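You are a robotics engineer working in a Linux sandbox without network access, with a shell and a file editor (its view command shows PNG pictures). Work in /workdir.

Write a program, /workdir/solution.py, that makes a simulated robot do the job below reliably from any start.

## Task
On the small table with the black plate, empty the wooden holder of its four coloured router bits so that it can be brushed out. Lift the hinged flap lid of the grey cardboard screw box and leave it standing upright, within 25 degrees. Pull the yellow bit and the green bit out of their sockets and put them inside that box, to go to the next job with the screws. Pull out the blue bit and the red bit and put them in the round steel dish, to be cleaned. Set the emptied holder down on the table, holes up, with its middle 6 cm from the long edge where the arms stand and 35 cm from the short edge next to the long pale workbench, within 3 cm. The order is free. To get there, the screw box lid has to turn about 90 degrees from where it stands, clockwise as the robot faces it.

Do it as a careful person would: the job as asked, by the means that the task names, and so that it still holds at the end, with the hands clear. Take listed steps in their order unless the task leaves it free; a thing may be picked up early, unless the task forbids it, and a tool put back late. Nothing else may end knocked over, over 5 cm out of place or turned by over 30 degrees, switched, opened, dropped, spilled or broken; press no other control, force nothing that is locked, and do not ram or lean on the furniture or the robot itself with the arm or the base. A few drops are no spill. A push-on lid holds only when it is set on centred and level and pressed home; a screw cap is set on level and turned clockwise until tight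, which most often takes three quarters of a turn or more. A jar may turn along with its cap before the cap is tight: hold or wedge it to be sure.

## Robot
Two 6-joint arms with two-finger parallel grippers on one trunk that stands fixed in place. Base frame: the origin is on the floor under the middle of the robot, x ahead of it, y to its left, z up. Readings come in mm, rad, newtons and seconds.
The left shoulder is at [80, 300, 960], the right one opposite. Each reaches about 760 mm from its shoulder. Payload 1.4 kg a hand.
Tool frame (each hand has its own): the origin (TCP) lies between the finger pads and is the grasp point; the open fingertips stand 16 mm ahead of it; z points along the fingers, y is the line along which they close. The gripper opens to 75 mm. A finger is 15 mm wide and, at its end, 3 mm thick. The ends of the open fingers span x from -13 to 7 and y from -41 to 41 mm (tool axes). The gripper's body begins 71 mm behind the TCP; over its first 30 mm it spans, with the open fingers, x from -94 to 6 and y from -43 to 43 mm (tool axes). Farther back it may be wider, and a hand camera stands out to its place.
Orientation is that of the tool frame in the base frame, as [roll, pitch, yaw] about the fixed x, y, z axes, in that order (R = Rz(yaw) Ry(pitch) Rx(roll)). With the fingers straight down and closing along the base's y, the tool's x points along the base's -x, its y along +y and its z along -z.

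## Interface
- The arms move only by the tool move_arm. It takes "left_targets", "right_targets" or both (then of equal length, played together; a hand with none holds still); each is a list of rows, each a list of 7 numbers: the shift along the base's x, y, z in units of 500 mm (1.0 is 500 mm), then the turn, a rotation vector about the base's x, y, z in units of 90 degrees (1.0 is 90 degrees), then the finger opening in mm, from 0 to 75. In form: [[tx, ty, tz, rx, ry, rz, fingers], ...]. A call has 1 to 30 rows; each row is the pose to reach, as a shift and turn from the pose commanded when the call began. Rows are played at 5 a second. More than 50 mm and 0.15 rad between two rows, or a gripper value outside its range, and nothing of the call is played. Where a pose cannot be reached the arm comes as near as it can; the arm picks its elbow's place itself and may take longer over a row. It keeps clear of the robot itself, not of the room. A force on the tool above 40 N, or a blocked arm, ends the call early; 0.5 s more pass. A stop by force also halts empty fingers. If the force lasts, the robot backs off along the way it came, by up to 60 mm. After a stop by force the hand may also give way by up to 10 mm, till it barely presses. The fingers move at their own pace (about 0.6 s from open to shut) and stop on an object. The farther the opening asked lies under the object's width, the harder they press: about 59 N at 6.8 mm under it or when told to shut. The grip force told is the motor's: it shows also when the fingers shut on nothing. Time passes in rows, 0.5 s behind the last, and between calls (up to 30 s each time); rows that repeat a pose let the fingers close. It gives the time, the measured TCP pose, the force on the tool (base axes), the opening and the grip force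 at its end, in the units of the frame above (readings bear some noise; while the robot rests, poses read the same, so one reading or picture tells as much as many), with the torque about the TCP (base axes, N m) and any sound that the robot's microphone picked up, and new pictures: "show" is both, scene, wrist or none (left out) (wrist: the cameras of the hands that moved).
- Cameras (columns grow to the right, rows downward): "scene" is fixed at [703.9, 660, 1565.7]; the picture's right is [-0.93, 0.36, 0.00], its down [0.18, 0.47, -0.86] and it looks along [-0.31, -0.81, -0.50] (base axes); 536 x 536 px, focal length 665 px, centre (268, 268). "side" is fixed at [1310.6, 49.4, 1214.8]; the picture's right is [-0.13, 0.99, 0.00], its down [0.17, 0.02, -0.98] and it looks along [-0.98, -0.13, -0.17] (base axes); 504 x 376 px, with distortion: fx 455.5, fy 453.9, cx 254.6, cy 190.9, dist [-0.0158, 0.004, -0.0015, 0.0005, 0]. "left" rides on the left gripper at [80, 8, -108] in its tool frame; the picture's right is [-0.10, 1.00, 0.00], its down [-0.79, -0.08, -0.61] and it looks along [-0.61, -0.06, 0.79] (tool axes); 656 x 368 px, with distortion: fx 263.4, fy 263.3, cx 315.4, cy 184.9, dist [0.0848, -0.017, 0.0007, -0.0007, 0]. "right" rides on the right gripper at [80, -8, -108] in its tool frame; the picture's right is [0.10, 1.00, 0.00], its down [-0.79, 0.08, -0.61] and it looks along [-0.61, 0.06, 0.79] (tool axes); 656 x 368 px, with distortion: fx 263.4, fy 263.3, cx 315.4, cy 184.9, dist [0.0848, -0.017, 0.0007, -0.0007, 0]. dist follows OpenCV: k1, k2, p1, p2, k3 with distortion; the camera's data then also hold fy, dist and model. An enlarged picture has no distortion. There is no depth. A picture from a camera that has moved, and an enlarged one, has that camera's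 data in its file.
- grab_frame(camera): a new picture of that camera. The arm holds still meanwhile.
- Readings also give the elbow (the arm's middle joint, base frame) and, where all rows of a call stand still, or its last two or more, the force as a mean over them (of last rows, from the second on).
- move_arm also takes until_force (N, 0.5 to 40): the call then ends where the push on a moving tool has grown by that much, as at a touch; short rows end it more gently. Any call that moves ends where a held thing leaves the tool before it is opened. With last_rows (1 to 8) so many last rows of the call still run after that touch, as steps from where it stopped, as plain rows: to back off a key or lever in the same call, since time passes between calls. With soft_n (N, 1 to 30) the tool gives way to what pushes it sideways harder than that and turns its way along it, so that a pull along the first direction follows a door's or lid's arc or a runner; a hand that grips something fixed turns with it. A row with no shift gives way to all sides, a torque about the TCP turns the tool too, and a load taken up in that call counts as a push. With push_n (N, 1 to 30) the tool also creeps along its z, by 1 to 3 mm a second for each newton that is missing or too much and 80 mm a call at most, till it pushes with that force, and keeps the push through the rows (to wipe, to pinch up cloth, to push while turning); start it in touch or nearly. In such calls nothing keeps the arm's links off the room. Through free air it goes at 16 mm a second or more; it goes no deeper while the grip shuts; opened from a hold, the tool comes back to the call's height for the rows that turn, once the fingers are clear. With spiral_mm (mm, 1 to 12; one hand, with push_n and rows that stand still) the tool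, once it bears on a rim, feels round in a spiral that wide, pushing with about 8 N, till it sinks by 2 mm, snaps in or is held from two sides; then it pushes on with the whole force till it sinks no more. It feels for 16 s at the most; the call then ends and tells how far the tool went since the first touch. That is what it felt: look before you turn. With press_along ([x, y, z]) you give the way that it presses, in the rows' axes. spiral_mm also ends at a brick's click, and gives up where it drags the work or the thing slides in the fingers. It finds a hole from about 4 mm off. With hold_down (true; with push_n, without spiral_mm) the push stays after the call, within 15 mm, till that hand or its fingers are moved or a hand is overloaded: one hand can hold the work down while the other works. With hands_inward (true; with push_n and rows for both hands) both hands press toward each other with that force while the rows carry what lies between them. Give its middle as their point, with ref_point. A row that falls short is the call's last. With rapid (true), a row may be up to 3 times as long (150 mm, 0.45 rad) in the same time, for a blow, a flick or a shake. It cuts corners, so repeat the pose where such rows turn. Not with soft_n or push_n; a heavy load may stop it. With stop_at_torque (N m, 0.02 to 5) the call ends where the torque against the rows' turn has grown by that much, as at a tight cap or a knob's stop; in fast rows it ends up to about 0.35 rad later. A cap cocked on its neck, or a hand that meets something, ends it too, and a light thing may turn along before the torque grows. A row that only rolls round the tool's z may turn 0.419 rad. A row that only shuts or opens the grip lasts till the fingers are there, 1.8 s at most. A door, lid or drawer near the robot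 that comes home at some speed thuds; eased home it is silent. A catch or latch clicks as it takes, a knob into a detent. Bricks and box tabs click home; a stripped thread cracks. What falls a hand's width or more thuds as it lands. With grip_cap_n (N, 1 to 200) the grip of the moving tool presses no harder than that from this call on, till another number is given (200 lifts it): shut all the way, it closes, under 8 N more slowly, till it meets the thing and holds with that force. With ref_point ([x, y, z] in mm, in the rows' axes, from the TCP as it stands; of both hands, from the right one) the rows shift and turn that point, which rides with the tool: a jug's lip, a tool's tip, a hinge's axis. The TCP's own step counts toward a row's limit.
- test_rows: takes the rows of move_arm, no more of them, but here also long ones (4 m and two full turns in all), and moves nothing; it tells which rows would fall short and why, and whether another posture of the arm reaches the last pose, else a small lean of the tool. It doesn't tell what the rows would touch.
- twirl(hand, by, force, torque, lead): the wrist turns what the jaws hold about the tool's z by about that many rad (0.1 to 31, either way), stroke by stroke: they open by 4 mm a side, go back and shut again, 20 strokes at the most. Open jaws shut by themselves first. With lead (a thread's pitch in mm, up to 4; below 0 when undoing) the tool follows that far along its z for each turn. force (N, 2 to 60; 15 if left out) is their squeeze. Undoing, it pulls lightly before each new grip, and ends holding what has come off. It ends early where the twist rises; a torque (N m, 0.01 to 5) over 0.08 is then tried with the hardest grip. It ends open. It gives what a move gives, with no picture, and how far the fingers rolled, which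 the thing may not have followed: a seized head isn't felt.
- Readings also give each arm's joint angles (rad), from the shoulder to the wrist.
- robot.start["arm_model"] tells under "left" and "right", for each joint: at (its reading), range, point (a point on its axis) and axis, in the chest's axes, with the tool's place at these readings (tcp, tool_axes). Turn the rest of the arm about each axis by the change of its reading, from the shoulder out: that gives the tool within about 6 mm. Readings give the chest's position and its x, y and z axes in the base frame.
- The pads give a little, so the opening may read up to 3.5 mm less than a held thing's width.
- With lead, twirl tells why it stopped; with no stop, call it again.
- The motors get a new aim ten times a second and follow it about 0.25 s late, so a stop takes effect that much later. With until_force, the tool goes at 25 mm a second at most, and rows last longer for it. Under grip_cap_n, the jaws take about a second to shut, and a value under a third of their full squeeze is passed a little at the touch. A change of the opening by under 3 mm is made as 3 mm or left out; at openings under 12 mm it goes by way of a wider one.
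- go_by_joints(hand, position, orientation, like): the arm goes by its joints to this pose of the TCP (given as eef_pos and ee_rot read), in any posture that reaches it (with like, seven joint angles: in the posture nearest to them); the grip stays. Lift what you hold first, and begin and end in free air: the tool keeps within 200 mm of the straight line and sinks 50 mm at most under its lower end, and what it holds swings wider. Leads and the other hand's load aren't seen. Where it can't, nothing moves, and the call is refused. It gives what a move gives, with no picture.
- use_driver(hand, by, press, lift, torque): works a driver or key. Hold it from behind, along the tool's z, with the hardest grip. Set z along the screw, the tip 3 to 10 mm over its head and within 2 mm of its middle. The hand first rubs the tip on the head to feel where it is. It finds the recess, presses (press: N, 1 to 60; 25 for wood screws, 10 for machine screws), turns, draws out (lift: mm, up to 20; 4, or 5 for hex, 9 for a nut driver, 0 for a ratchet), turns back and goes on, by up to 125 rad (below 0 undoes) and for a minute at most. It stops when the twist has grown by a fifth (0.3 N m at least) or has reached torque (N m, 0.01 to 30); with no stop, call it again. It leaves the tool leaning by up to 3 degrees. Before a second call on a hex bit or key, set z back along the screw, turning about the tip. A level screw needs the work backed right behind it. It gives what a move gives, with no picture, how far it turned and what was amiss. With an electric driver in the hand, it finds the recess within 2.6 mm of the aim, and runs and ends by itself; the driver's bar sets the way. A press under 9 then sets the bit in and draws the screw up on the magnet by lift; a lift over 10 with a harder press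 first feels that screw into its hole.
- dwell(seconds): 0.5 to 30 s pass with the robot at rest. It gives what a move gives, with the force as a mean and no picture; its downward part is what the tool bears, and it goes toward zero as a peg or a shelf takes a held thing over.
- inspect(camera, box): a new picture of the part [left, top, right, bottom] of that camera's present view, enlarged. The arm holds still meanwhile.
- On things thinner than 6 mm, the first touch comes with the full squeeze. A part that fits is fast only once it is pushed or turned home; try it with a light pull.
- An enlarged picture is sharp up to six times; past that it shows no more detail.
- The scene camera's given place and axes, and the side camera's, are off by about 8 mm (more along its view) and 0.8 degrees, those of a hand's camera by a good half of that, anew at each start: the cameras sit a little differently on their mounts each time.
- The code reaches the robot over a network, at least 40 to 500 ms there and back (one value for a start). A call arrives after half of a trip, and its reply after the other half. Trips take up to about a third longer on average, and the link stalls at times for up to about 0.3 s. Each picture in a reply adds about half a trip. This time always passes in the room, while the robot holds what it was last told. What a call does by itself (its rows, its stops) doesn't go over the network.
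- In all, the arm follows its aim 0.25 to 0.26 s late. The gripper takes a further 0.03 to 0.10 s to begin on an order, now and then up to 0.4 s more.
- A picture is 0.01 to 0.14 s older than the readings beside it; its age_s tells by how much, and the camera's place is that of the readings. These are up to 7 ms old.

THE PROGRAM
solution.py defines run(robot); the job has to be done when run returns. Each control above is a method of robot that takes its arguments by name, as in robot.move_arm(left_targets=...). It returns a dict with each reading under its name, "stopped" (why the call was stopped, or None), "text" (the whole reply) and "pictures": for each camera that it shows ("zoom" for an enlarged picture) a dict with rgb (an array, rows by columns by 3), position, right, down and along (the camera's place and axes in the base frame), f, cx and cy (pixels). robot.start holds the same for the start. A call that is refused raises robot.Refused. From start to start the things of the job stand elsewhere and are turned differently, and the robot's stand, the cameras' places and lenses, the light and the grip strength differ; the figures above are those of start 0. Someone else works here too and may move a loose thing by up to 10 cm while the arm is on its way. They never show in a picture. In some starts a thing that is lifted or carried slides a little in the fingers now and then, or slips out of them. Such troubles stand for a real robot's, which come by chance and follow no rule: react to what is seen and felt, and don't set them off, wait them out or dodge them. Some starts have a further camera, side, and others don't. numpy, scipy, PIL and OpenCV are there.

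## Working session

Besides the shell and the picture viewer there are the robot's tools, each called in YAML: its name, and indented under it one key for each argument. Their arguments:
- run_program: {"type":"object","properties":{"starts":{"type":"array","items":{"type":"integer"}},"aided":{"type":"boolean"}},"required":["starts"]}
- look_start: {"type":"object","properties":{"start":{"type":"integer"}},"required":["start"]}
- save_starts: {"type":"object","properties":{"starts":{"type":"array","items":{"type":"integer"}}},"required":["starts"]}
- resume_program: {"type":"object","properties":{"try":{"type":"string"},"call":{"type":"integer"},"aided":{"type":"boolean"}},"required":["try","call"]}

Start 0 reads:
t: 0.0
left_eef_pos: [306.4, 300.6, 884.6]
left_ee_rot: [-3.137, 0.005, 3.142]
left_contact_force: [0.1, 0.5, 0.3]
left_ft_torque: [0.0, 0.0, 0.01]
left_finger_gap: 74.9
left_gripper_force: 0.1
left_joint angles: [-0.005, 0.138, 0.0, 2.066, 0.932, 1.566, -0.003]
left_elbow: [116.1, 299.9, 1222.0]
right_eef_pos: [307.5, -298.3, 883.3]
right_ee_rot: [3.136, 0.007, -3.134]
right_contact_force: [0.2, 0.5, 0.3]
right_ft_torque: [0.0, -0.01, 0.02]
right_finger_gap: 74.9
right_gripper_force: 0.0
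right_joint angles: [0.003, 0.141, 0.0, 2.066, 0.927, 1.566, -0.003]
right_elbow: [117.0, -299.9, 1221.0]
chest position: [-0.1, -0.0, 960.2]
chest axes: [[1.0, 0.0, 0.0], [0.0, 1.0, 0.0], [0.0, 0.0, 1.0]]
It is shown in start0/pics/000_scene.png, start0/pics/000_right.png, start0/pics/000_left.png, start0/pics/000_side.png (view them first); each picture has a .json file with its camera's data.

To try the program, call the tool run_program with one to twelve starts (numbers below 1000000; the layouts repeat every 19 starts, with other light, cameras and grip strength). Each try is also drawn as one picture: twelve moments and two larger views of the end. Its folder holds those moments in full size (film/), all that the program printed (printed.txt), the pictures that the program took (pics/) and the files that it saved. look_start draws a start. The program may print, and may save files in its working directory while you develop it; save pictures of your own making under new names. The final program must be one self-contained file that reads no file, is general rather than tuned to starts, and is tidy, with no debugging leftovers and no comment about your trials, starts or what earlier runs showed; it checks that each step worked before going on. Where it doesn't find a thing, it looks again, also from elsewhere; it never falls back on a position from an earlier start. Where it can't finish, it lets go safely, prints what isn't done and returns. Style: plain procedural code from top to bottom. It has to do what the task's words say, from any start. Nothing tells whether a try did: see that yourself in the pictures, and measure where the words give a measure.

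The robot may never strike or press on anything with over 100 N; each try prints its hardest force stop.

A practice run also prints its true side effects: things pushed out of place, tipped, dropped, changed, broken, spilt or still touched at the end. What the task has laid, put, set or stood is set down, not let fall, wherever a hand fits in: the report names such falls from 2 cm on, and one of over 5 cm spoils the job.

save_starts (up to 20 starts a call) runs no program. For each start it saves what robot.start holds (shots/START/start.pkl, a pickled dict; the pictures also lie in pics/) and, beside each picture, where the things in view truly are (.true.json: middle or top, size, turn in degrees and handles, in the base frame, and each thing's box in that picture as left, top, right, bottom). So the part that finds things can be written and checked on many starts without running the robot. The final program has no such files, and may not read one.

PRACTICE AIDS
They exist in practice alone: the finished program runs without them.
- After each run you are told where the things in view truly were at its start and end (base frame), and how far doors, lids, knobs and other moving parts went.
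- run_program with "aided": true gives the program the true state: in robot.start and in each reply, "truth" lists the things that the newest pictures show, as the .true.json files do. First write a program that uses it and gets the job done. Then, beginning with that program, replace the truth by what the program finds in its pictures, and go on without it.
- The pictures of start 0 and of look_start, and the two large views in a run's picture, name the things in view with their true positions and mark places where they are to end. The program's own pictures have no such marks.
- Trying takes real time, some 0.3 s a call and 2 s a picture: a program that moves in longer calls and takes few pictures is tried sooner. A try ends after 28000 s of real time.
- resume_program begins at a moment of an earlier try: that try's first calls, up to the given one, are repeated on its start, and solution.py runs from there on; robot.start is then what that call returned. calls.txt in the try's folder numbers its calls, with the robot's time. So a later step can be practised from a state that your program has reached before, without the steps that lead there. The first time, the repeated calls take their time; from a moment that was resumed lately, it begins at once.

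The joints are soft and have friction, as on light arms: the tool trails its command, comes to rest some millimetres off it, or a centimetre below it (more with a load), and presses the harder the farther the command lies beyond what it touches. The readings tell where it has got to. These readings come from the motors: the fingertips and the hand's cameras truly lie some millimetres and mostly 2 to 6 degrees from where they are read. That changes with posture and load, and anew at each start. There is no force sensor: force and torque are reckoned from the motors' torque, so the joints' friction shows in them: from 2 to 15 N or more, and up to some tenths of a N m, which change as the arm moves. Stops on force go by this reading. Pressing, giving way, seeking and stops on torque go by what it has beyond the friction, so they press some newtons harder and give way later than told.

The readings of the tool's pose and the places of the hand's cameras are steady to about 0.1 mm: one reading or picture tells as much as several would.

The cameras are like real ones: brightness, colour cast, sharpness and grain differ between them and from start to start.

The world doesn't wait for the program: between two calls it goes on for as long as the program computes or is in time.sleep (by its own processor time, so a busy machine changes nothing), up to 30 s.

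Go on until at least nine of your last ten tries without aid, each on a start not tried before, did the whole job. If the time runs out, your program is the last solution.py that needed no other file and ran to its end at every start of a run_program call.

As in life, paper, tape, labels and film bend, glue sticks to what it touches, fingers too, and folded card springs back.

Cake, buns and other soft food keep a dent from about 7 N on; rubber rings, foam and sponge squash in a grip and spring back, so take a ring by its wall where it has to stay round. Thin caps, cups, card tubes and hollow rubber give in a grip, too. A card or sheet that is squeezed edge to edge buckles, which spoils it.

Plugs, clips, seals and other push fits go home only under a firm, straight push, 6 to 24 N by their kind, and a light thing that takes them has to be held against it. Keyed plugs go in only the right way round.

```bash
cd /workdir; ls -laR . | head -50; cat start0/pics/*.json; nproc; python3 -c "import cv2, scipy, numpy, PIL; print(cv2.__version__, scipy.__version__, numpy.__version__)"; python3 --version; pip list 2>/dev/null
```

```text
.:
total 16
drwxr-xr-x  4 agent agent 4096 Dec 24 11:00 .
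drwxr-xr-x 22 root  root  4096 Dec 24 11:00 ..
drwxr-xr-x  2 agent agent 4096 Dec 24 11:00 pics
drwxr-xr-x  3 agent agent 4096 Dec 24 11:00 start0

./pics:
total 8
drwxr-xr-x 2 agent agent 4096 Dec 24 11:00 .
drwxr-xr-x 4 agent agent 4096 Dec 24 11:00 ..

./start0:
total 12
drwxr-xr-x 3 agent agent 4096 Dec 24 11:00 .
drwxr-xr-x 4 agent agent 4096 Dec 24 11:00 ..
drwxr-xr-x 2 agent agent 4096 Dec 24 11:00 pics

./start0/pics:
total 1444
drwxr-xr-x 2 agent agent   4096 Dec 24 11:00 .
drwxr-xr-x 3 agent agent   4096 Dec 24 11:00 ..
-rw-r--r-- 1 agent agent    272 Jan  1  1970 000_left.json
-rw-r--r-- 1 agent agent 311570 Jan  1  1970 000_left.png
-rw-r--r-- 1 agent agent    273 Jan  1  1970 000_right.json
-rw-r--r-- 1 agent agent 355408 Jan  1  1970 000_right.png
-rw-r--r-- 1 agent agent    193 Jan  1  1970 000_scene.json
-rw-r--r-- 1 agent agent 468931 Jan  1  1970 000_scene.png
-rw-r--r-- 1 agent agent    271 Jan  1  1970 000_side.json
-rw-r--r-- 1 agent agent 310830 Jan  1  1970 000_side.png
{"position": [226.1, 308.6, 991.8], "right": [0.0971, 0.9953, -0.004], "down": [0.783, -0.0738, 0.6176], "along": [0.6144, -0.0631, -0.7865], "f": 263.4, "cx": 315.4, "cy": 184.9, "fy": 263.3, "dist": [0.0848, -0.017, 0.0007, -0.0007, 0], "model": "radial", "age_s": 0.04}{"position": [227.7, -307.7, 989.8], "right": [-0.1043, 0.9945, 0.0047], "down": [0.7821, 0.0791, 0.6181], "along": [0.6143, 0.0681, -0.7861], "f": 263.4, "cx": 315.4, "cy": 184.9, "fy": 263.3, "dist": [0.0848, -0.017, 0.0007, -0.0007, 0], "model": "radial", "age_s": 0.02}{"position": [703.9, 660.0, 1565.7], "right": [-0.9316, 0.3634, 0.0], "down": [0.1829, 0.469, -0.8641], "along": [-0.314, -0.805, -0.5034], "f": 664.7, "cx": 268.0, "cy": 268.0, "age_s": 0.036}{"position": [1310.6, 49.4, 1214.8], "right": [-0.1341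, 0.991, 0.0], "down": [0.1731, 0.0234, -0.9846], "along": [-0.9757, -0.132, -0.1747], "f": 455.5, "cx": 254.6, "cy": 190.9, "fy": 453.9, "dist": [-0.0158, 0.004, -0.0015, 0.0005, 0], "model": "radial", "age_s": 0.02}2
4.12.0 1.16.1 2.3.5
Python 3.13.15
```

View /workdir/start0/pics/000_scene.png

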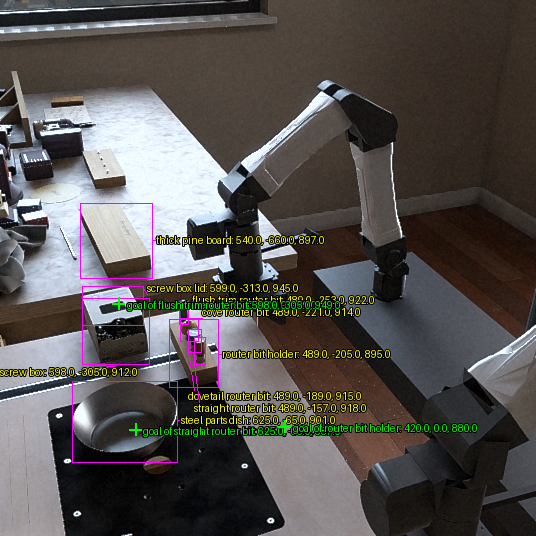

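View /workdir/start0/pics/000_right.png

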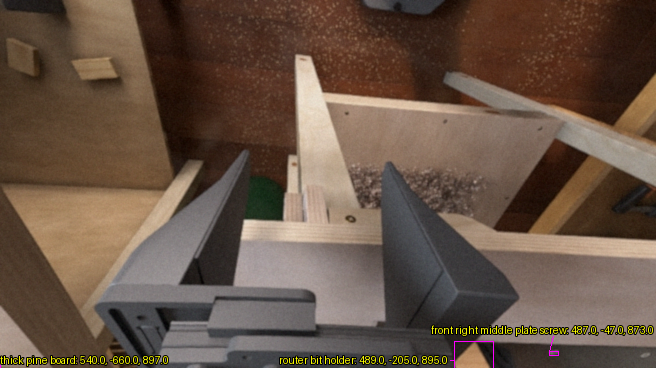

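View /workdir/start0/pics/000_left.png

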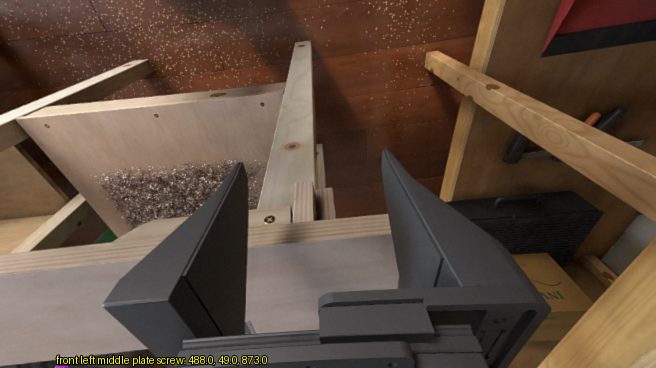

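View /workdir/start0/pics/000_side.png

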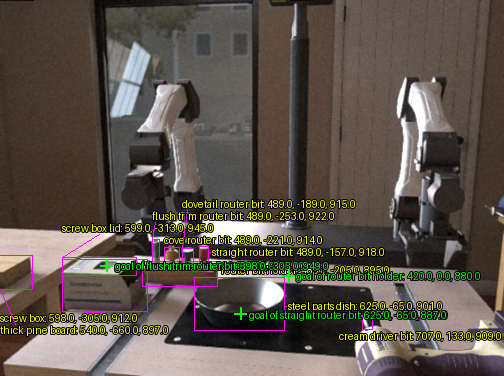

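save_starts:
  starts: [0,1,2,3,4,5,6,7,8,9,10,11,12,13,14,15,16,17,18]

```text
shots/0: start.pkl, pics/000_scene.true.json, pics/000_right.true.json, pics/000_left.true.json, pics/000_side.true.json
shots/1: start.pkl, pics/000_scene.true.json, pics/000_right.true.json, pics/000_left.true.json, pics/000_side.true.json
shots/2: start.pkl, pics/000_scene.true.json, pics/000_right.true.json, pics/000_left.true.json, pics/000_side.true.json
shots/3: start.pkl, pics/000_scene.true.json, pics/000_right.true.json, pics/000_left.true.json, pics/000_side.true.json
shots/4: start.pkl, pics/000_scene.true.json, pics/000_right.true.json, pics/000_left.true.json, pics/000_side.true.json
shots/5: start.pkl, pics/000_scene.true.json, pics/000_right.true.json, pics/000_left.true.json, pics/000_side.true.json
shots/6: start.pkl, pics/000_scene.true.json, pics/000_right.true.json, pics/000_left.true.json, pics/000_side.true.json
shots/7: start.pkl, pics/000_scene.true.json, pics/000_right.true.json, pics/000_left.true.json, pics/000_side.true.json
shots/8: start.pkl, pics/000_scene.true.json, pics/000_right.true.json, pics/000_left.true.json, pics/000_side.true.json
shots/9: start.pkl, pics/000_scene.true.json, pics/000_right.true.json, pics/000_left.true.json, pics/000_side.true.json
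shots/10: start.pkl, pics/000_scene.true.json, pics/000_right.true.json, pics/000_left.true.json, pics/000_side.true.json
shots/11: start.pkl, pics/000_scene.true.json, pics/000_right.true.json, pics/000_left.true.json, pics/000_side.true.json
shots/12: start.pkl, pics/000_scene.true.json, pics/000_right.true.json, pics/000_left.true.json, pics/000_side.true.json
shots/13: start.pkl, pics/000_scene.true.json, pics/000_right.true.json, pics/000_left.true.json, pics/000_side.true.json
shots/14: start.pkl, pics/000_scene.true.json, pics/000_right.true.json, pics/000_left.true.json, pics/000_side.true.json
shots/15: start.pkl, pics/000_scene.true.json, pics/000_right.true.json, pics/000_left.true.json, pics/000_side.true.json
shots/16: start.pkl, pics/000_scene.true.json, pics/000_right.true.json, pics/000_left.true.json, pics/000_side.true.json
shots/17: start.pkl, pics/000_scene.true.json, pics/000_right.true.json, pics/000_left.true.json, pics/000_side.true.json
shots/18: start.pkl, pics/000_scene.true.json, pics/000_right.true.json, pics/000_left.true.json, pics/000_side.true.json
```

```bash
cd /workdir; ls shots/0 shots/0/pics; cat shots/0/pics/000_scene.true.json; echo; cat shots/0/pics/000_side.true.json; python3 -c "
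import pickle
s=pickle.load(open('shots/0/start.pkl','rb'))
for k,v in s.items():
    if k=='pictures':
        for c,p in v.items(): print(c,{a:(b if a!='rgb' else b.shape) for a,b in p.items()})
    else: print(k,':',v)
"
```

```text
shots/0:
pics
start.pkl

shots/0/pics:
000_left.json
000_left.png
000_left.true.json
000_right.json
000_right.png
000_right.true.json
000_scene.json
000_scene.png
000_scene.true.json
000_side.json
000_side.png
000_side.true.json
{"time_s": 0.0, "things": [{"name": "screw box lid", "centre": [599.0, -313.0, 945.0], "handles": [[596.0, -269.0, 945.0]], "moves": "turns", "axis": [1.0, 0.06, 0.0], "pivot": [601.0, -362.0, 944.0], "now": -0.0, "shut_open": [0.0, 150.0], "box": [82, 286, 143, 325]}, {"name": "cove router bit", "centre": [489.0, -221.0, 914.0], "size": [28.0, 28.0, 57.0], "yaw": -50.0, "tilt": 0, "foot_top_z": [886.0, 943.0], "box": [180, 318, 198, 341]}, {"name": "screw box", "centre": [598.0, -305.0, 912.0], "size": [81.0, 115.0, 64.0], "yaw": -177.0, "tilt": 0, "foot_top_z": [880.0, 944.0], "box": [82, 298, 149, 364]}, {"name": "flush trim router bit", "centre": [489.0, -253.0, 922.0], "size": [13.0, 13.0, 72.0], "yaw": -30.0, "tilt": 0, "foot_top_z": [886.0, 958.0], "box": [179, 301, 188, 324]}, {"name": "dovetail router bit", "centre": [489.0, -189.0, 915.0], "size": [21.0, 21.0, 58.0], "yaw": -70.0, "tilt": 0, "foot_top_z": [886.0, 944.0], "box": [188, 329, 201, 352]}, {"name": "steel parts dish", "centre": [625.0, -65.0, 901.0], "size": [144.0, 140.0, 41.0], "yaw": 136.0, "tilt": 0, "foot_top_z": [880.0, 921.0], "box": [72, 381, 177, 462]}, {"name": "straight router bit", "centre": [489.0, -157.0, 918.0], "size": [16.0, 16.0, 65.0], "yaw": -90.0, "tilt": 0, "foot_top_z": [886.0, 951.0], "box": [194, 337, 205, 364]}, {"name":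 "router bit holder", "centre": [489.0, -205.0, 895.0], "size": [140.0, 44.0, 30.0], "yaw": -90.0, "tilt": 0, "foot_top_z": [880.0, 910.0], "box": [169, 319, 218, 387]}, {"name": "router table front edge", "top": [400.0, 0.0, 880.0], "size": [660.0, 80.0], "yaw": -90.0}, {"name": "front right middle plate screw", "centre": [487.0, -47.0, 873.0], "moves": "slides", "axis": [0.0, 0.0, 1.0], "now": -0.0, "shut_open": [0.0, 8.0]}, {"name": "front left middle plate screw", "centre": [488.0, 49.0, 873.0], "moves": "slides", "axis": [0.0, 0.0, 1.0], "now": -0.0, "shut_open": [0.0, 8.0]}, {"name": "thick pine board", "centre": [540.0, -660.0, 897.0], "size": [280.0, 90.0, 34.0], "yaw": -87.0, "tilt": 0, "foot_top_z": [880.0, 914.0], "box": [80, 203, 152, 278]}, {"name": "cream driver bit", "centre": [707.0, 133.0, 909.0], "moves": "turns", "axis": [-1.0, -0.09, 0.0], "pivot": [727.0, 135.0, 909.0], "now": -0.0, "shut_open": [0.0, 360.0]}]}
{"time_s": 0.0, "things": [{"name": "screw box lid", "centre": [599.0, -313.0, 945.0], "handles": [[596.0, -269.0, 945.0]], "moves": "turns", "axis": [1.0, 0.06, 0.0], "pivot": [601.0, -362.0, 944.0], "now": -0.0, "shut_open": [0.0, 150.0], "box": [62, 257, 136, 275]}, {"name": "cove router bit", "centre": [489.0, -221.0, 914.0], "size": [28.0, 28.0, 57.0], "yaw": -50.0, "tilt": 0, "foot_top_z": [886.0, 943.0], "box": [164, 247, 179, 267]}, {"name": "screw box", "centre": [598.0, -305.0, 912.0], "size": [81.0, 115.0, 64.0], "yaw": -177.0, "tilt": 0, "foot_top_z": [880.0, 944.0], "box": [62, 259, 147, 311]}, {"name": "flush trim router bit", "centre": [489.0, -253.0, 922.0], "size": [13.0, 13.0, 72.0], "yaw": -30.0, "tilt": 0, "foot_top_z": [886.0, 958.0], "box": [152, 239, 159, 266]}, {"name": "dovetail router bit", "centre": [489.0, -189.0, 915.0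], "size": [21.0, 21.0, 58.0], "yaw": -70.0, "tilt": 0, "foot_top_z": [886.0, 944.0], "box": [182, 248, 193, 268]}, {"name": "steel parts dish", "centre": [625.0, -65.0, 901.0], "size": [144.0, 140.0, 41.0], "yaw": 136.0, "tilt": 0, "foot_top_z": [880.0, 921.0], "box": [194, 277, 284, 330]}, {"name": "straight router bit", "centre": [489.0, -157.0, 918.0], "size": [16.0, 16.0, 65.0], "yaw": -90.0, "tilt": 0, "foot_top_z": [886.0, 951.0], "box": [199, 246, 208, 269]}, {"name": "router bit holder", "centre": [489.0, -205.0, 895.0], "size": [140.0, 44.0, 30.0], "yaw": -90.0, "tilt": 0, "foot_top_z": [880.0, 910.0], "box": [142, 261, 217, 286]}, {"name": "router table front edge", "top": [400.0, 0.0, 880.0], "size": [660.0, 80.0], "yaw": -90.0}, {"name": "front right middle plate screw", "centre": [487.0, -47.0, 873.0], "moves": "slides", "axis": [0.0, 0.0, 1.0], "now": -0.0, "shut_open": [0.0, 8.0]}, {"name": "front left middle plate screw", "centre": [488.0, 49.0, 873.0], "moves": "slides", "axis": [0.0, 0.0, 1.0], "now": -0.0, "shut_open": [0.0, 8.0]}, {"name": "thick pine board", "centre": [540.0, -660.0, 897.0], "size": [280.0, 90.0, 34.0], "yaw": -87.0, "tilt": 0, "foot_top_z": [880.0, 914.0], "box": [-1, 255, 32, 289]}, {"name": "cream driver bit", "centre": [707.0, 133.0, 909.0], "moves": "turns", "axis": [-1.0, -0.09, 0.0], "pivot": [727.0, 135.0, 909.0], "now": -0.0, "shut_open": [0.0, 360.0], "box": [362, 314, 372, 329]}]}stopped : None
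text : t: 0.0
left_eef_pos: [306.4, 300.6, 884.6]
left_ee_rot: [-3.137, 0.005, 3.142]
left_contact_force: [0.1, 0.5, 0.3]
left_ft_torque: [0.0, 0.0, 0.01]
left_finger_gap: 74.9
left_gripper_force: 0.1
left_joint angles: [-0.005, 0.138, 0.0, 2.066, 0.932, 1.566, -0.003]
left_elbow: [116.1, 299.9, 1222.0]
right_eef_pos: [307.5, -298.3, 883.3]
right_ee_rot: [3.136, 0.007, -3.134]
right_contact_force: [0.2, 0.5, 0.3]
right_ft_torque: [0.0, -0.01, 0.02]
right_finger_gap: 74.9
right_gripper_force: 0.0
right_joint angles: [0.003, 0.141, 0.0, 2.066, 0.927, 1.566, -0.003]
right_elbow: [117.0, -299.9, 1221.0]
chest position: [-0.1, -0.0, 960.2]
chest axes: [[1.0, 0.0, 0.0], [0.0, 1.0, 0.0], [0.0, 0.0, 1.0]]
t : 0.0
left_eef_pos : [306.4, 300.6, 884.6]
left_ee_rot : [-3.137, 0.005, 3.142]
left_contact_force : [0.1, 0.5, 0.3]
left_ft_torque : [0.0, 0.0, 0.01]
left_finger_gap : 74.9
left_gripper_force : 0.1
left_joint angles : [-0.005, 0.138, 0.0, 2.066, 0.932, 1.566, -0.003]
left_elbow : [116.1, 299.9, 1222.0]
right_eef_pos : [307.5, -298.3, 883.3]
right_ee_rot : [3.136, 0.007, -3.134]
right_contact_force : [0.2, 0.5, 0.3]
right_ft_torque : [0.0, -0.01, 0.02]
right_finger_gap : 74.9
right_gripper_force : 0.0
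right_joint angles : [0.003, 0.141, 0.0, 2.066, 0.927, 1.566, -0.003]
right_elbow : [117.0, -299.9, 1221.0]
chest position : [-0.1, -0.0, 960.2]
chest axes : [[1.0, 0.0, 0.0], [0.0, 1.0, 0.0], [0.0, 0.0, 1.0]]
scene {'position': array([ 703.9,  660. , 1565.7]), 'right': array([-0.9316,  0.3634,  0.    ]), 'down': array([ 0.1829,  0.469 , -0.8641]), 'along': array([-0.314 , -0.805 , -0.5034]), 'f': 664.7, 'cx': 268.0, 'cy': 268.0, 'age_s': 0.036, 'rgb': (536, 536, 3)}
right {'position': array([ 227.7, -307.7,  989.8]), 'right': array([-0.1043,  0.9945,  0.0047]), 'down': array([0.7821, 0.0791, 0.6181]), 'along': array([ 0.6143,  0.0681, -0.7861]), 'f': 263.4, 'cx': 315.4, 'cy': 184.9, 'fy': 263.3, 'dist': array([ 0.0848, -0.017 ,  0.0007, -0.0007,  0.    ]), 'model': 'radial', 'age_s': 0.02, 'rgb': (368, 656, 3)}
left {'position': array([226.1, 308.6, 991.8]), 'right': array([ 0.0971,  0.9953, -0.004 ]), 'down': array([ 0.783 , -0.0738,  0.6176]), 'along': array([ 0.6144, -0.0631, -0.7865]), 'f': 263.4, 'cx': 315.4, 'cy': 184.9, 'fy': 263.3, 'dist': array([ 0.0848, -0.017 ,  0.0007, -0.0007,  0.    ]), 'model': 'radial', 'age_s': 0.04, 'rgb': (368, 656, 3)}
side {'position': array([1310.6,   49.4, 1214.8]), 'right': array([-0.1341,  0.991 ,  0.    ]), 'down': array([ 0.1731,  0.0234, -0.9846]), 'along': array([-0.9757, -0.132 , -0.1747]), 'f': 455.5, 'cx': 254.6, 'cy': 190.9, 'fy': 453.9, 'dist': array([-0.0158,  0.004 , -0.0015,  0.0005,  0.    ]), 'model': 'radial', 'age_s': 0.02, 'rgb': (376, 504, 3)}
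arm_model : {'left': {'at': [-0.00454, 0.13736, 0.0, 2.06612, 0.93253, 1.56626, -0.00401], 'range': [[-2.58309, 3.01942], [-1.53589, 2.05949], [0.0, 0.0], [0.03491, 3.05433], [-1.53589, 1.53589], [0.03491, 3.10669], [-2.05949, 2.05949]], 'point': [[60.0, 300.0, -40.9], [80.0, 300.1, 0.0], [80.0, 300.1, 0.0], [116.1, 300.2, 261.5], [349.2, 301.3, 165.0], [389.1, 301.5, 91.3], [349.8, 301.2, 55.7]], 'axis': [[0.0, 0.0, -1.0], [-0.0045, 1.0, 0.0], [0.0, 0.0, 0.0], [-0.0045, 1.0, 0.0], [-0.0045, 1.0, 0.0], [1.0, 0.0045, 0.0056], [-0.0056, 0.0046, 1.0]], 'slides': [False, False, False, False, False, False, False], 'tcp': [306.5, 300.5, -75.5], 'tool_axes': [[-1.0, -0.0006, -0.0056], [-0.0005, 1.0, -0.0046], [0.0056, -0.0046, -1.0]]}, 'right': {'at': [0.00384, 0.14207, 0.0, 2.06612, 0.92694, 1.56539, -0.00332], 'range': [[-2.58309, 3.01942], [-1.53589, 2.05949], [0.0, 0.0], [0.03491, 3.05433], [-1.53589, 1.53589], [0.03491, 3.10669], [-2.05949, 2.05949]], 'point': [[60.0, -300.0, -40.9], [80.0, -299.9, 0.0], [80.0, -299.9, 0.0], [117.4, -299.8, 261.3], [350.0, -298.8, 163.8], [390.0, -298.7, 90.0], [350.7, -298.7, 54.5]], 'axis': [[0.0, 0.0, 1.0], [-0.0039, 1.0, 0.0], [0.0, 0.0, 0.0], [-0.0039, 1.0, 0.0], [-0.0039, 1.0, 0.0], [-1.0, -0.0039, -0.0064], [0.0064, 0.0055, -1.0]], 'slides': [False, False, False, False, False, False, False], 'tcp': [307.5, -298.3, -76.8], 'tool_axes': [[-1.0, -0.0072, -0.0064], [-0.0073, 1.0, 0.0054], [0.0064, 0.0055, -1.0]]}}
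```

```bash
cd /workdir; cat > summ.py <<'E'
import json,pickle,glob
for s in range(19):
    T={}
    for f in glob.glob(f'shots/{s}/pics/*.true.json'):
        for t in json.load(open(f))['things']: T[t['name']]=t
    st=pickle.load(open(f'shots/{s}/start.pkl','rb'))
    print('==',s,list(st['pictures']),st['chest position'],st['chest axes'][0],st['left_eef_pos'],st['right_eef_pos'], st['pictures']['scene']['position'],st['pictures']['scene']['along'],st['pictures']['scene']['f'])
    for n in sorted(T):
        t=T[n]
        print('   ',n,{k:v for k,v in t.items() if k not in('name','box','moves','shut_open','now','tilt')})
E
python3 summ.py | cut -c1-220 | head -150
```

```text
== 0 ['scene', 'right', 'left', 'side'] [-0.1, -0.0, 960.2] [1.0, 0.0, 0.0] [306.4, 300.6, 884.6] [307.5, -298.3, 883.3] [ 703.9  660.  1565.7] [-0.314  -0.805  -0.5034] 664.7
    cove router bit {'centre': [489.0, -221.0, 914.0], 'size': [28.0, 28.0, 57.0], 'yaw': -50.0, 'foot_top_z': [886.0, 943.0]}
    cream driver bit {'centre': [707.0, 133.0, 909.0], 'axis': [-1.0, -0.09, 0.0], 'pivot': [727.0, 135.0, 909.0]}
    dovetail router bit {'centre': [489.0, -189.0, 915.0], 'size': [21.0, 21.0, 58.0], 'yaw': -70.0, 'foot_top_z': [886.0, 944.0]}
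    flush trim router bit {'centre': [489.0, -253.0, 922.0], 'size': [13.0, 13.0, 72.0], 'yaw': -30.0, 'foot_top_z': [886.0, 958.0]}
    front left middle plate screw {'centre': [488.0, 49.0, 873.0], 'axis': [0.0, 0.0, 1.0]}
    front right middle plate screw {'centre': [487.0, -47.0, 873.0], 'axis': [0.0, 0.0, 1.0]}
    router bit holder {'centre': [489.0, -205.0, 895.0], 'size': [140.0, 44.0, 30.0], 'yaw': -90.0, 'foot_top_z': [880.0, 910.0]}
    router table front edge {'top': [400.0, 0.0, 880.0], 'size': [660.0, 80.0], 'yaw': -90.0}
    screw box {'centre': [598.0, -305.0, 912.0], 'size': [81.0, 115.0, 64.0], 'yaw': -177.0, 'foot_top_z': [880.0, 944.0]}
    screw box lid {'centre': [599.0, -313.0, 945.0], 'handles': [[596.0, -269.0, 945.0]], 'axis': [1.0, 0.06, 0.0], 'pivot': [601.0, -362.0, 944.0]}
    steel parts dish {'centre': [625.0, -65.0, 901.0], 'size': [144.0, 140.0, 41.0], 'yaw': 136.0, 'foot_top_z': [880.0, 921.0]}
    straight router bit {'centre': [489.0, -157.0, 918.0], 'size': [16.0, 16.0, 65.0], 'yaw': -90.0, 'foot_top_z': [886.0, 951.0]}
    thick pine board {'centre': [540.0, -660.0, 897.0], 'size': [280.0, 90.0, 34.0], 'yaw': -87.0, 'foot_top_z': [880.0, 914.0]}
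== 1 ['scene', 'right', 'left', 'side'] [-0.0, -0.1, 960.0] [1.0, 0.0, 0.0] [304.8, 301.8, 885.4] [306.5, -298.1, 884.2] [ 569.5 -751.4 1554.5] [-0.0456  0.7704 -0.636 ] 551.0
    cove router bit {'centre': [489.0, -221.0, 914.0], 'size': [28.0, 28.0, 57.0], 'yaw': -50.0, 'foot_top_z': [886.0, 943.0]}
    cream driver bit {'centre': [707.0, 133.0, 909.0], 'axis': [-1.0, -0.09, 0.0], 'pivot': [727.0, 135.0, 909.0]}
    dovetail router bit {'centre': [489.0, -189.0, 915.0], 'size': [21.0, 21.0, 58.0], 'yaw': -70.0, 'foot_top_z': [886.0, 944.0]}
    flush trim router bit {'centre': [489.0, -253.0, 922.0], 'size': [13.0, 13.0, 72.0], 'yaw': -30.0, 'foot_top_z': [886.0, 958.0]}
    front left middle plate screw {'centre': [488.0, 49.0, 873.0], 'axis': [0.0, 0.0, 1.0]}
    front right middle plate screw {'centre': [487.0, -47.0, 873.0], 'axis': [0.0, 0.0, 1.0]}
    router bit holder {'centre': [489.0, -205.0, 895.0], 'size': [140.0, 44.0, 30.0], 'yaw': -90.0, 'foot_top_z': [880.0, 910.0]}
    router table front edge {'top': [400.0, 0.0, 880.0], 'size': [660.0, 80.0], 'yaw': -90.0}
    screw box {'centre': [736.0, -241.0, 912.0], 'size': [81.0, 115.0, 64.0], 'yaw': -171.0, 'foot_top_z': [880.0, 944.0]}
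    screw box lid {'centre': [737.0, -249.0, 945.0], 'handles': [[731.0, -205.0, 945.0]], 'axis': [0.99, 0.15, 0.0], 'pivot': [745.0, -298.0, 944.0]}
    steel parts dish {'centre': [565.0, 20.0, 901.0], 'size': [144.0, 140.0, 41.0], 'yaw': -40.0, 'foot_top_z': [880.0, 921.0]}
    straight router bit {'centre': [489.0, -157.0, 918.0], 'size': [16.0, 16.0, 65.0], 'yaw': -90.0, 'foot_top_z': [886.0, 951.0]}
    thick pine board {'centre': [540.0, -660.0, 897.0], 'size': [280.0, 90.0, 34.0], 'yaw': -87.0, 'foot_top_z': [880.0, 914.0]}
== 2 ['scene', 'right', 'left', 'side'] [-0.1, -0.1, 959.8] [1.0, 0.0, 0.0] [305.5, 302.4, 886.3] [398.2, -299.4, 885.7] [ 921.7  243.4 1810.9] [-0.4915 -0.2771 -0.8256] 490.6
    back left corner plate screw {'centre': [711.0, 244.0, 876.0], 'axis': [0.0, 0.0, 1.0]}
    cove router bit {'centre': [489.0, -121.0, 914.0], 'size': [28.0, 28.0, 57.0], 'yaw': -50.0, 'foot_top_z': [886.0, 943.0]}
    cream driver bit {'centre': [707.0, 233.0, 909.0], 'axis': [-1.0, -0.09, 0.0], 'pivot': [727.0, 235.0, 909.0]}
    dovetail router bit {'centre': [489.0, -89.0, 915.0], 'size': [21.0, 21.0, 58.0], 'yaw': -70.0, 'foot_top_z': [886.0, 944.0]}
    flush trim router bit {'centre': [489.0, -153.0, 922.0], 'size': [13.0, 13.0, 72.0], 'yaw': -30.0, 'foot_top_z': [886.0, 958.0]}
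    front left corner plate screw {'centre': [488.0, 245.0, 873.0], 'axis': [0.0, 0.0, 1.0]}
    front right middle plate screw {'centre': [487.0, 53.0, 873.0], 'axis': [0.0, 0.0, 1.0]}
    grey rag {'centre': [767.0, -517.0, 908.0], 'corners': [[836.0, -478.0, 903.0], [766.0, -407.0, 908.0], [672.0, -630.0, 915.0], [760.0, -634.0, 920.0]], 'top_z': 956.0, 'own_corners': [[732.0, -454.0, 885.0], [831.0,
    pencil {'centre': [635.0, -600.0, 884.0], 'size': [172.0, 8.0, 8.0], 'yaw': -86.0, 'foot_top_z': [880.0, 888.0]}
    router bit holder {'centre': [489.0, -105.0, 895.0], 'size': [140.0, 44.0, 30.0], 'yaw': -90.0, 'foot_top_z': [880.0, 910.0]}
    router table front edge {'top': [400.0, 100.0, 880.0], 'size': [660.0, 80.0], 'yaw': -90.0}
    screw box {'centre': [640.0, -202.0, 912.0], 'size': [81.0, 115.0, 64.0], 'yaw': -120.0, 'foot_top_z': [880.0, 944.0]}
    screw box lid {'centre': [647.0, -206.0, 945.0], 'handles': [[608.0, -184.0, 945.0]], 'axis': [0.5, 0.87, 0.0], 'pivot': [690.0, -231.0, 944.0]}
    steel parts dish {'centre': [628.0, 36.0, 901.0], 'size': [144.0, 140.0, 41.0], 'yaw': 2.0, 'foot_top_z': [880.0, 921.0]}
    straight router bit {'centre': [489.0, -57.0, 918.0], 'size': [16.0, 16.0, 65.0], 'yaw': -90.0, 'foot_top_z': [886.0, 951.0]}
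    thick pine board {'centre': [540.0, -560.0, 897.0], 'size': [280.0, 90.0, 34.0], 'yaw': -87.0, 'foot_top_z': [880.0, 914.0]}
== 3 ['scene', 'right', 'left', 'side'] [-0.0, 0.1, 960.2] [1.0, 0.0, 0.0] [306.1, 300.1, 886.2] [399.0, -300.4, 885.8] [ 257.1 -471.3 1756.1] [ 0.2172  0.5041 -0.8359] 553.7
    cove router bit {'centre': [489.0, -121.0, 914.0], 'size': [28.0, 28.0, 57.0], 'yaw': -50.0, 'foot_top_z': [886.0, 943.0]}
    cream driver bit {'centre': [707.0, 233.0, 909.0], 'axis': [-1.0, -0.09, 0.0], 'pivot': [727.0, 235.0, 909.0]}
    dovetail router bit {'centre': [489.0, -89.0, 915.0], 'size': [21.0, 21.0, 58.0], 'yaw': -70.0, 'foot_top_z': [886.0, 944.0]}
    flush trim router bit {'centre': [489.0, -153.0, 922.0], 'size': [13.0, 13.0, 72.0], 'yaw': -30.0, 'foot_top_z': [886.0, 958.0]}
    front left corner plate screw {'centre': [488.0, 245.0, 873.0], 'axis': [0.0, 0.0, 1.0]}
    front right middle plate screw {'centre': [487.0, 53.0, 873.0], 'axis': [0.0, 0.0, 1.0]}
    router bit holder {'centre': [489.0, -105.0, 895.0], 'size': [140.0, 44.0, 30.0], 'yaw': -90.0, 'foot_top_z': [880.0, 910.0]}
    router table front edge {'top': [400.0, 100.0, 880.0], 'size': [660.0, 80.0], 'yaw': -90.0}
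    screw box {'centre': [628.0, -195.0, 912.0], 'size': [81.0, 115.0, 64.0], 'yaw': 64.0, 'foot_top_z': [880.0, 944.0]}
    screw box lid {'centre': [620.0, -191.0, 945.0], 'handles': [[661.0, -211.0, 945.0]], 'axis': [-0.44, -0.9, 0.0], 'pivot': [576.0, -170.0, 944.0]}
    steel parts dish {'centre': [564.0, 124.0, 901.0], 'size': [144.0, 140.0, 41.0], 'yaw': -42.0, 'foot_top_z': [880.0, 921.0]}
    straight router bit {'centre': [489.0, -57.0, 918.0], 'size': [16.0, 16.0, 65.0], 'yaw': -90.0, 'foot_top_z': [886.0, 951.0]}
    thick pine board {'centre': [540.0, -560.0, 897.0], 'size': [280.0, 90.0, 34.0], 'yaw': -87.0, 'foot_top_z': [880.0, 914.0]}
== 4 ['scene', 'right', 'left', 'side'] [0.1, -0.0, 960.0] [1.0, 0.0, 0.0] [303.9, 299.7, 888.2] [398.3, -300.5, 885.3] [1107.2  389.3 2067. ] [-0.5261 -0.2752 -0.8047] 736.3
    cove router bit {'centre': [489.0, -121.0, 914.0], 'size': [28.0, 28.0, 57.0], 'yaw': -50.0, 'foot_top_z': [886.0, 943.0]}
    cream driver bit {'centre': [707.0, 233.0, 909.0], 'axis': [-1.0, -0.09, 0.0], 'pivot': [727.0, 235.0, 909.0]}
    dovetail router bit {'centre': [489.0, -89.0, 915.0], 'size': [21.0, 21.0, 58.0], 'yaw': -70.0, 'foot_top_z': [886.0, 944.0]}
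    flush trim router bit {'centre': [489.0, -153.0, 922.0], 'size': [13.0, 13.0, 72.0], 'yaw': -30.0, 'foot_top_z': [886.0, 958.0]}
    front right middle plate screw {'centre': [487.0, 53.0, 873.0], 'axis': [0.0, 0.0, 1.0]}
    grey rag {'centre': [767.0, -517.0, 908.0], 'corners': [[836.0, -478.0, 903.0], [766.0, -407.0, 908.0], [672.0, -630.0, 915.0], [760.0, -634.0, 920.0]], 'top_z': 956.0, 'own_corners': [[732.0, -454.0, 885.0], [831.0,
    router bit holder {'centre': [489.0, -105.0, 895.0], 'size': [140.0, 44.0, 30.0], 'yaw': -90.0, 'foot_top_z': [880.0, 910.0]}
    router table front edge {'top': [400.0, 100.0, 880.0], 'size': [660.0, 80.0], 'yaw': -90.0}
    screw box {'centre': [680.0, -136.0, 912.0], 'size': [81.0, 115.0, 64.0], 'yaw': -71.0, 'foot_top_z': [880.0, 944.0]}
    screw box lid {'centre': [688.0, -133.0, 945.0], 'handles': [[645.0, -148.0, 945.0]], 'axis': [-0.33, 0.94, 0.0], 'pivot': [734.0, -117.0, 944.0]}
    steel parts dish {'centre': [650.0, 3.0, 901.0], 'size': [144.0, 140.0, 41.0], 'yaw': 88.0, 'foot_top_z': [880.0, 921.0]}
    straight router bit {'centre': [489.0, -57.0, 918.0], 'size': [16.0, 16.0, 65.0], 'yaw': -90.0, 'foot_top_z': [886.0, 951.0]}
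    thick pine board {'centre': [540.0, -560.0, 897.0], 'size': [280.0, 90.0, 34.0], 'yaw': -87.0, 'foot_top_z': [880.0, 914.0]}
== 5 ['scene', 'right', 'left', 'side'] [-0.1, -0.2, 960.2] [1.0, 0.0, 0.0] [304.1, 301.5, 887.0] [398.7, -299.6, 885.7] [  46.5 -252.8 1783.8] [ 0.4941  0.3147 -0.8105] 585.3
    cove router bit {'centre': [489.0, -121.0, 914.0], 'size': [28.0, 28.0, 57.0], 'yaw': -50.0, 'foot_top_z': [886.0, 943.0]}
    cream driver bit {'centre': [707.0, 233.0, 909.0], 'axis': [-1.0, -0.09, 0.0], 'pivot': [727.0, 235.0, 909.0]}
    dovetail router bit {'centre': [489.0, -89.0, 915.0], 'size': [21.0, 21.0, 58.0], 'yaw': -70.0, 'foot_top_z': [886.0, 944.0]}
    flush trim router bit {'centre': [489.0, -153.0, 922.0], 'size': [13.0, 13.0, 72.0], 'yaw': -30.0, 'foot_top_z': [886.0, 958.0]}
    router bit holder {'centre': [489.0, -105.0, 895.0], 'size': [140.0, 44.0, 30.0], 'yaw': -90.0, 'foot_top_z': [880.0, 910.0]}
    router table front edge {'top': [400.0, 100.0, 880.0], 'size': [660.0, 80.0], 'yaw': -90.0}
    screw box {'centre': [628.0, -185.0, 912.0], 'size': [81.0, 115.0, 64.0], 'yaw': -76.0, 'foot_top_z': [880.0, 944.0]}
    screw box lid {'centre': [636.0, -183.0, 945.0], 'handles': [[593.0, -194.0, 945.0]], 'axis': [-0.24, 0.97, 0.0], 'pivot': [684.0, -171.0, 944.0]}
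    steel parts dish {'centre': [626.0, 74.0, 901.0], 'size': [144.0, 140.0, 41.0], 'yaw': 28.0, 'foot_top_z': [880.0, 921.0]}
    straight router bit {'centre': [489.0, -57.0, 918.0], 'size': [16.0, 16.0, 65.0], 'yaw': -90.0, 'foot_top_z': [886.0, 951.0]}
    thick pine board {'centre': [540.0, -560.0, 897.0], 'size': [280.0, 90.0, 34.0], 'yaw': -87.0, 'foot_top_z': [880.0, 914.0]}
== 6 ['scene', 'right', 'left', 'side'] [-0.2, 0.1, 960.2] [1.0, 0.0, 0.0] [305.9, 299.9, 885.8] [397.6, -301.0, 885.3] [ 854.3  637.3 1576.1] [-0.4207 -0.6533 -0.6294] 559.3
    cove router bit {'centre': [489.0, -121.0, 914.0], 'size': [28.0, 28.0, 57.0], 'yaw': -50.0, 'foot_top_z': [886.0, 943.0]}
    cream driver bit {'centre': [707.0, 233.0, 909.0], 'axis': [-1.0, -0.09, 0.0], 'pivot': [727.0, 235.0, 909.0]}
    dovetail router bit {'centre': [489.0, -89.0, 915.0], 'size': [21.0, 21.0, 58.0], 'yaw': -70.0, 'foot_top_z': [886.0, 944.0]}
    flush trim router bit {'centre': [489.0, -153.0, 922.0], 'size': [13.0, 13.0, 72.0], 'yaw': -30.0, 'foot_top_z': [886.0, 958.0]}
    front right middle plate screw {'centre': [487.0, 53.0, 873.0], 'axis': [0.0, 0.0, 1.0]}
    grey rag {'centre': [767.0, -517.0, 908.0], 'corners': [[836.0, -478.0, 903.0], [766.0, -407.0, 908.0], [672.0, -630.0, 915.0], [760.0, -634.0, 920.0]], 'top_z': 956.0, 'own_corners': [[732.0, -454.0, 885.0], [831.0,
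    pencil {'centre': [635.0, -600.0, 884.0], 'size': [172.0, 8.0, 8.0], 'yaw': -86.0, 'foot_top_z': [880.0, 888.0]}
    router bit holder {'centre': [489.0, -105.0, 895.0], 'size': [140.0, 44.0, 30.0], 'yaw': -90.0, 'foot_top_z': [880.0, 910.0]}
    router table front edge {'top': [400.0, 100.0, 880.0], 'size': [660.0, 80.0], 'yaw': -90.0}
    screw box {'centre': [633.0, -175.0, 912.0], 'size': [81.0, 115.0, 64.0], 'yaw': -90.0, 'foot_top_z': [880.0, 944.0]}
    screw box lid {'centre': [642.0, -175.0, 945.0], 'handles': [[597.0, -175.0, 945.0]], 'axis': [0.0, 1.0, 0.0], 'pivot': [691.0, -175.0, 944.0]}
    steel parts dish {'centre': [565.0, 87.0, 901.0], 'size': [144.0, 140.0, 41.0], 'yaw': 106.0, 'foot_top_z': [880.0, 921.0]}
    straight router bit {'centre': [489.0, -57.0, 918.0], 'size': [16.0, 16.0, 65.0], 'yaw': -90.0, 'foot_top_z': [886.0, 951.0]}
    thick pine board {'centre': [540.0, -560.0, 897.0], 'size': [280.0, 90.0, 34.0], 'yaw': -87.0, 'foot_top_z': [880.0, 914.0]}
== 7 ['scene', 'right', 'left', 'side'] [-0.1, -0.1, 959.9] [1.0, 0.0, 0.0] [304.7, 301.1, 885.8] [398.5, -301.2, 885.9] [ 116.7  524.8 1746.2] [ 0.2961 -0.5132 -0.8056] 509.1
    cove router bit {'centre': [489.0, -121.0, 914.0], 'size': [28.0, 28.0, 57.0], 'yaw': -50.0, 'foot_top_z': [886.0, 943.0]}
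    cream driver bit {'centre': [707.0, 233.0, 909.0], 'axis': [-1.0, -0.09, 0.0], 'pivot': [727.0, 235.0, 909.0]}
    dovetail router bit {'centre': [489.0, -89.0, 915.0], 'size': [21.0, 21.0, 58.0], 'yaw': -70.0, 'foot_top_z': [886.0, 944.0]}
    flush trim router bit {'centre': [489.0, -153.0, 922.0], 'size': [13.0, 13.0, 72.0], 'yaw': -30.0, 'foot_top_z': [886.0, 958.0]}
    front right middle plate screw {'centre': [487.0, 53.0, 873.0], 'axis': [0.0, 0.0, 1.0]}
    grey rag {'centre': [767.0, -517.0, 908.0], 'corners': [[836.0, -478.0, 903.0], [766.0, -407.0, 908.0], [672.0, -630.0, 915.0], [760.0, -634.0, 920.0]], 'top_z': 956.0, 'own_corners': [[732.0, -454.0, 885.0], [831.0,
    pencil {'centre': [635.0, -600.0, 884.0], 'size': [172.0, 8.0, 8.0], 'yaw': -86.0, 'foot_top_z': [880.0, 888.0]}
    router bit holder {'centre': [489.0, -105.0, 895.0], 'size': [140.0, 44.0, 30.0], 'yaw': -90.0, 'foot_top_z': [880.0, 910.0]}
    router table front edge {'top': [400.0, 100.0, 880.0], 'size': [660.0, 80.0], 'yaw': -90.0}
    screw box {'centre': [605.0, -143.0, 912.0], 'size': [81.0, 115.0, 64.0], 'yaw': 15.0, 'foot_top_z': [880.0, 944.0]}
    screw box lid {'centre': [603.0, -135.0, 945.0], 'handles': [[615.0, -178.0, 945.0]], 'axis': [-0.97, -0.26, 0.0], 'pivot': [590.0, -88.0, 944.0]}
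    steel parts dish {'centre': [603.0, 74.0, 901.0], 'size': [144.0, 140.0, 41.0], 'yaw': 81.0, 'foot_top_z': [880.0, 921.0]}
    straight router bit {'centre': [489.0, -57.0, 918.0], 'size': [16.0, 16.0, 65.0], 'yaw': -90.0, 'foot_top_z': [886.0, 951.0]}
    thick pine board {'centre': [540.0, -560.0, 897.0], 'size': [280.0, 90.0, 34.0], 'yaw': -87.0, 'foot_top_z': [880.0, 914.0]}
== 8 ['scene', 'right', 'left', 'side'] [0.1, 0.1, 960.0] [1.0, 0.0, 0.0] [302.1, 301.9, 889.6] [398.3, -302.9, 885.9] [1006.7  330.2 1788.8] [-0.5209 -0.3706 -0.769 ] 474.2
    cove router bit {'centre': [489.0, -121.0, 914.0], 'size': [28.0, 28.0, 57.0], 'yaw': -50.0, 'foot_top_z': [886.0, 943.0]}
    cream driver bit {'centre': [707.0, 233.0, 909.0], 'axis': [-1.0, -0.09, 0.0], 'pivot': [727.0, 235.0, 909.0]}
    dovetail router bit {'centre': [489.0, -89.0, 915.0], 'size': [21.0, 21.0, 58.0], 'yaw': -70.0, 'foot_top_z': [886.0, 944.0]}
    flush trim router bit {'centre': [489.0, -153.0, 922.0], 'size': [13.0, 13.0, 72.0], 'yaw': -30.0, 'foot_top_z': [886.0, 958.0]}
    front left corner plate screw {'centre': [488.0, 245.0, 873.0], 'axis': [0.0, 0.0, 1.0]}
    front right middle plate screw {'centre': [487.0, 53.0, 873.0], 'axis': [0.0, 0.0, 1.0]}
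    grey rag {'centre': [767.0, -517.0, 908.0], 'corners': [[836.0, -478.0, 903.0], [766.0, -407.0, 908.0], [672.0, -630.0, 915.0], [760.0, -634.0, 920.0]], 'top_z': 956.0, 'own_corners': [[732.0, -454.0, 885.0], [831.0,
    pencil {'centre': [635.0, -600.0, 884.0], 'size': [172.0, 8.0, 8.0], 'yaw': -86.0, 'foot_top_z': [880.0, 888.0]}
    router bit holder {'centre': [489.0, -105.0, 895.0], 'size': [140.0, 44.0, 30.0], 'yaw': -90.0, 'foot_top_z': [880.0, 910.0]}
    router table front edge {'top': [400.0, 100.0, 880.0], 'size': [660.0, 80.0], 'yaw': -90.0}
    screw box {'centre': [739.0, -189.0, 912.0], 'size': [81.0, 115.0, 64.0], 'yaw': -135.0, 'foot_top_z': [880.0, 944.0]}
    screw box lid {'centre': [745.0, -195.0, 945.0], 'handles': [[713.0, -163.0, 945.0]], 'axis': [0.71, 0.71, 0.0], 'pivot': [780.0, -230.0, 944.0]}
    steel parts dish {'centre': [639.0, 76.0, 901.0], 'size': [144.0, 140.0, 41.0], 'yaw': -163.0, 'foot_top_z': [880.0, 921.0]}
    straight router bit {'centre': [489.0, -57.0, 918.0], 'size': [16.0, 16.0, 65.0], 'yaw': -90.0, 'foot_top_z': [886.0, 951.0]}
    thick pine board {'centre': [540.0, -560.0, 897.0], 'size': [280.0, 90.0, 34.0], 'yaw': -87.0, 'foot_top_z': [880.0, 914.0]}
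== 9 ['scene', 'right', 'left', 'side'] [0.0, -0.2, 960.1] [1.0, 0.0, 0.0] [301.6, 300.3, 888.2] [307.0, -298.0, 884.3] [ 887.1  440.6 1779.5] [-0.3217 -0.5183 -0.7924] 544.5
    cove router bit {'centre': [539.0, -221.0, 914.0], 'size': [28.0, 28.0, 57.0], 'yaw': -50.0, 'foot_top_z': [886.0, 943.0]}
    dovetail router bit {'centre': [539.0, -189.0, 915.0], 'size': [21.0, 21.0, 58.0], 'yaw': -70.0, 'foot_top_z': [886.0, 944.0]}
    flush trim router bit {'centre': [539.0, -253.0, 922.0], 'size': [13.0, 13.0, 72.0], 'yaw': -30.0, 'foot_top_z': [886.0, 958.0]}
    router bit holder {'centre': [539.0, -205.0, 895.0], 'size': [140.0, 44.0, 30.0], 'yaw': -90.0, 'foot_top_z': [880.0, 910.0]}
    router table front edge {'top': [450.0, 0.0, 880.0], 'size': [660.0, 80.0], 'yaw': -90.0}
    screw box {'centre': [741.0, -276.0, 912.0], 'size': [81.0, 115.0, 64.0], 'yaw': -112.0, 'foot_top_z': [880.0, 944.0]}
    screw box lid {'centre': [749.0, -279.0, 945.0], 'handles': [[707.0, -262.0, 945.0]], 'axis': [0.37, 0.93, 0.0], 'pivot': [794.0, -297.0, 944.0]}
    steel parts dish {'centre': [615.0, -37.0, 901.0], 'size': [144.0, 140.0, 41.0], 'yaw': -12.0, 'foot_top_z': [880.0, 921.0]}
    straight router bit {'centre': [539.0, -157.0, 918.0], 'size': [16.0, 16.0, 65.0], 'yaw': -90.0, 'foot_top_z': [886.0, 951.0]}
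== 10 ['scene', 'right', 'left', 'side'] [0.0, -0.1, 960.0] [1.0, 0.0, 0.0] [306.5, 299.7, 885.9] [308.3, -300.3, 884.9] [ 203.8  477.5 1783.9] [ 0.2452 -0.5503 -0.7982] 472.6
    cove router bit {'centre': [489.0, -221.0, 914.0], 'size': [28.0, 28.0, 57.0], 'yaw': -50.0, 'foot_top_z': [886.0, 943.0]}
    cream driver bit {'centre': [707.0, 133.0, 909.0], 'axis': [-1.0, -0.09, 0.0], 'pivot': [727.0, 135.0, 909.0]}
    dovetail router bit {'centre': [489.0, -189.0, 915.0], 'size': [21.0, 21.0, 58.0], 'yaw': -70.0, 'foot_top_z': [886.0, 944.0]}
    flush trim router bit {'centre': [489.0, -253.0, 922.0], 'size': [13.0, 13.0, 72.0], 'yaw': -30.0, 'foot_top_z': [886.0, 958.0]}
    front left middle plate screw {'centre': [488.0, 49.0, 873.0], 'axis': [0.0, 0.0, 1.0]}
    front right middle plate screw {'centre': [487.0, -47.0, 873.0], 'axis': [0.0, 0.0, 1.0]}
    router bit holder {'centre': [489.0, -205.0, 895.0], 'size': [140.0, 44.0, 30.0], 'yaw': -90.0, 'foot_top_z': [880.0, 910.0]}
    router table front edge {'top': [400.0, 0.0, 880.0], 'size': [660.0, 80.0], 'yaw': -90.0}
```

```bash
cd /workdir; python3 -c "
from PIL import Image
ims=[Image.open(f'shots/{s}/pics/000_scene.png') for s in range(19)]
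print([i.size for i in ims])
for k in range(2):
    W=Image.new('RGB',(536*4,536*3))
    for i,im in enumerate(ims[k*12:k*12+12]): W.paste(im,((i%4)*536,(i//4)*536))
    W.save(f'pics/scenes{k}.png')
"
```

```text
[(536, 536), (536, 536), (536, 536), (536, 536), (536, 536), (536, 536), (536, 536), (536, 536), (536, 536), (536, 536), (536, 536), (536, 536), (536, 536), (536, 536), (536, 536), (536, 536), (536, 536), (536, 536), (536, 536)]
```

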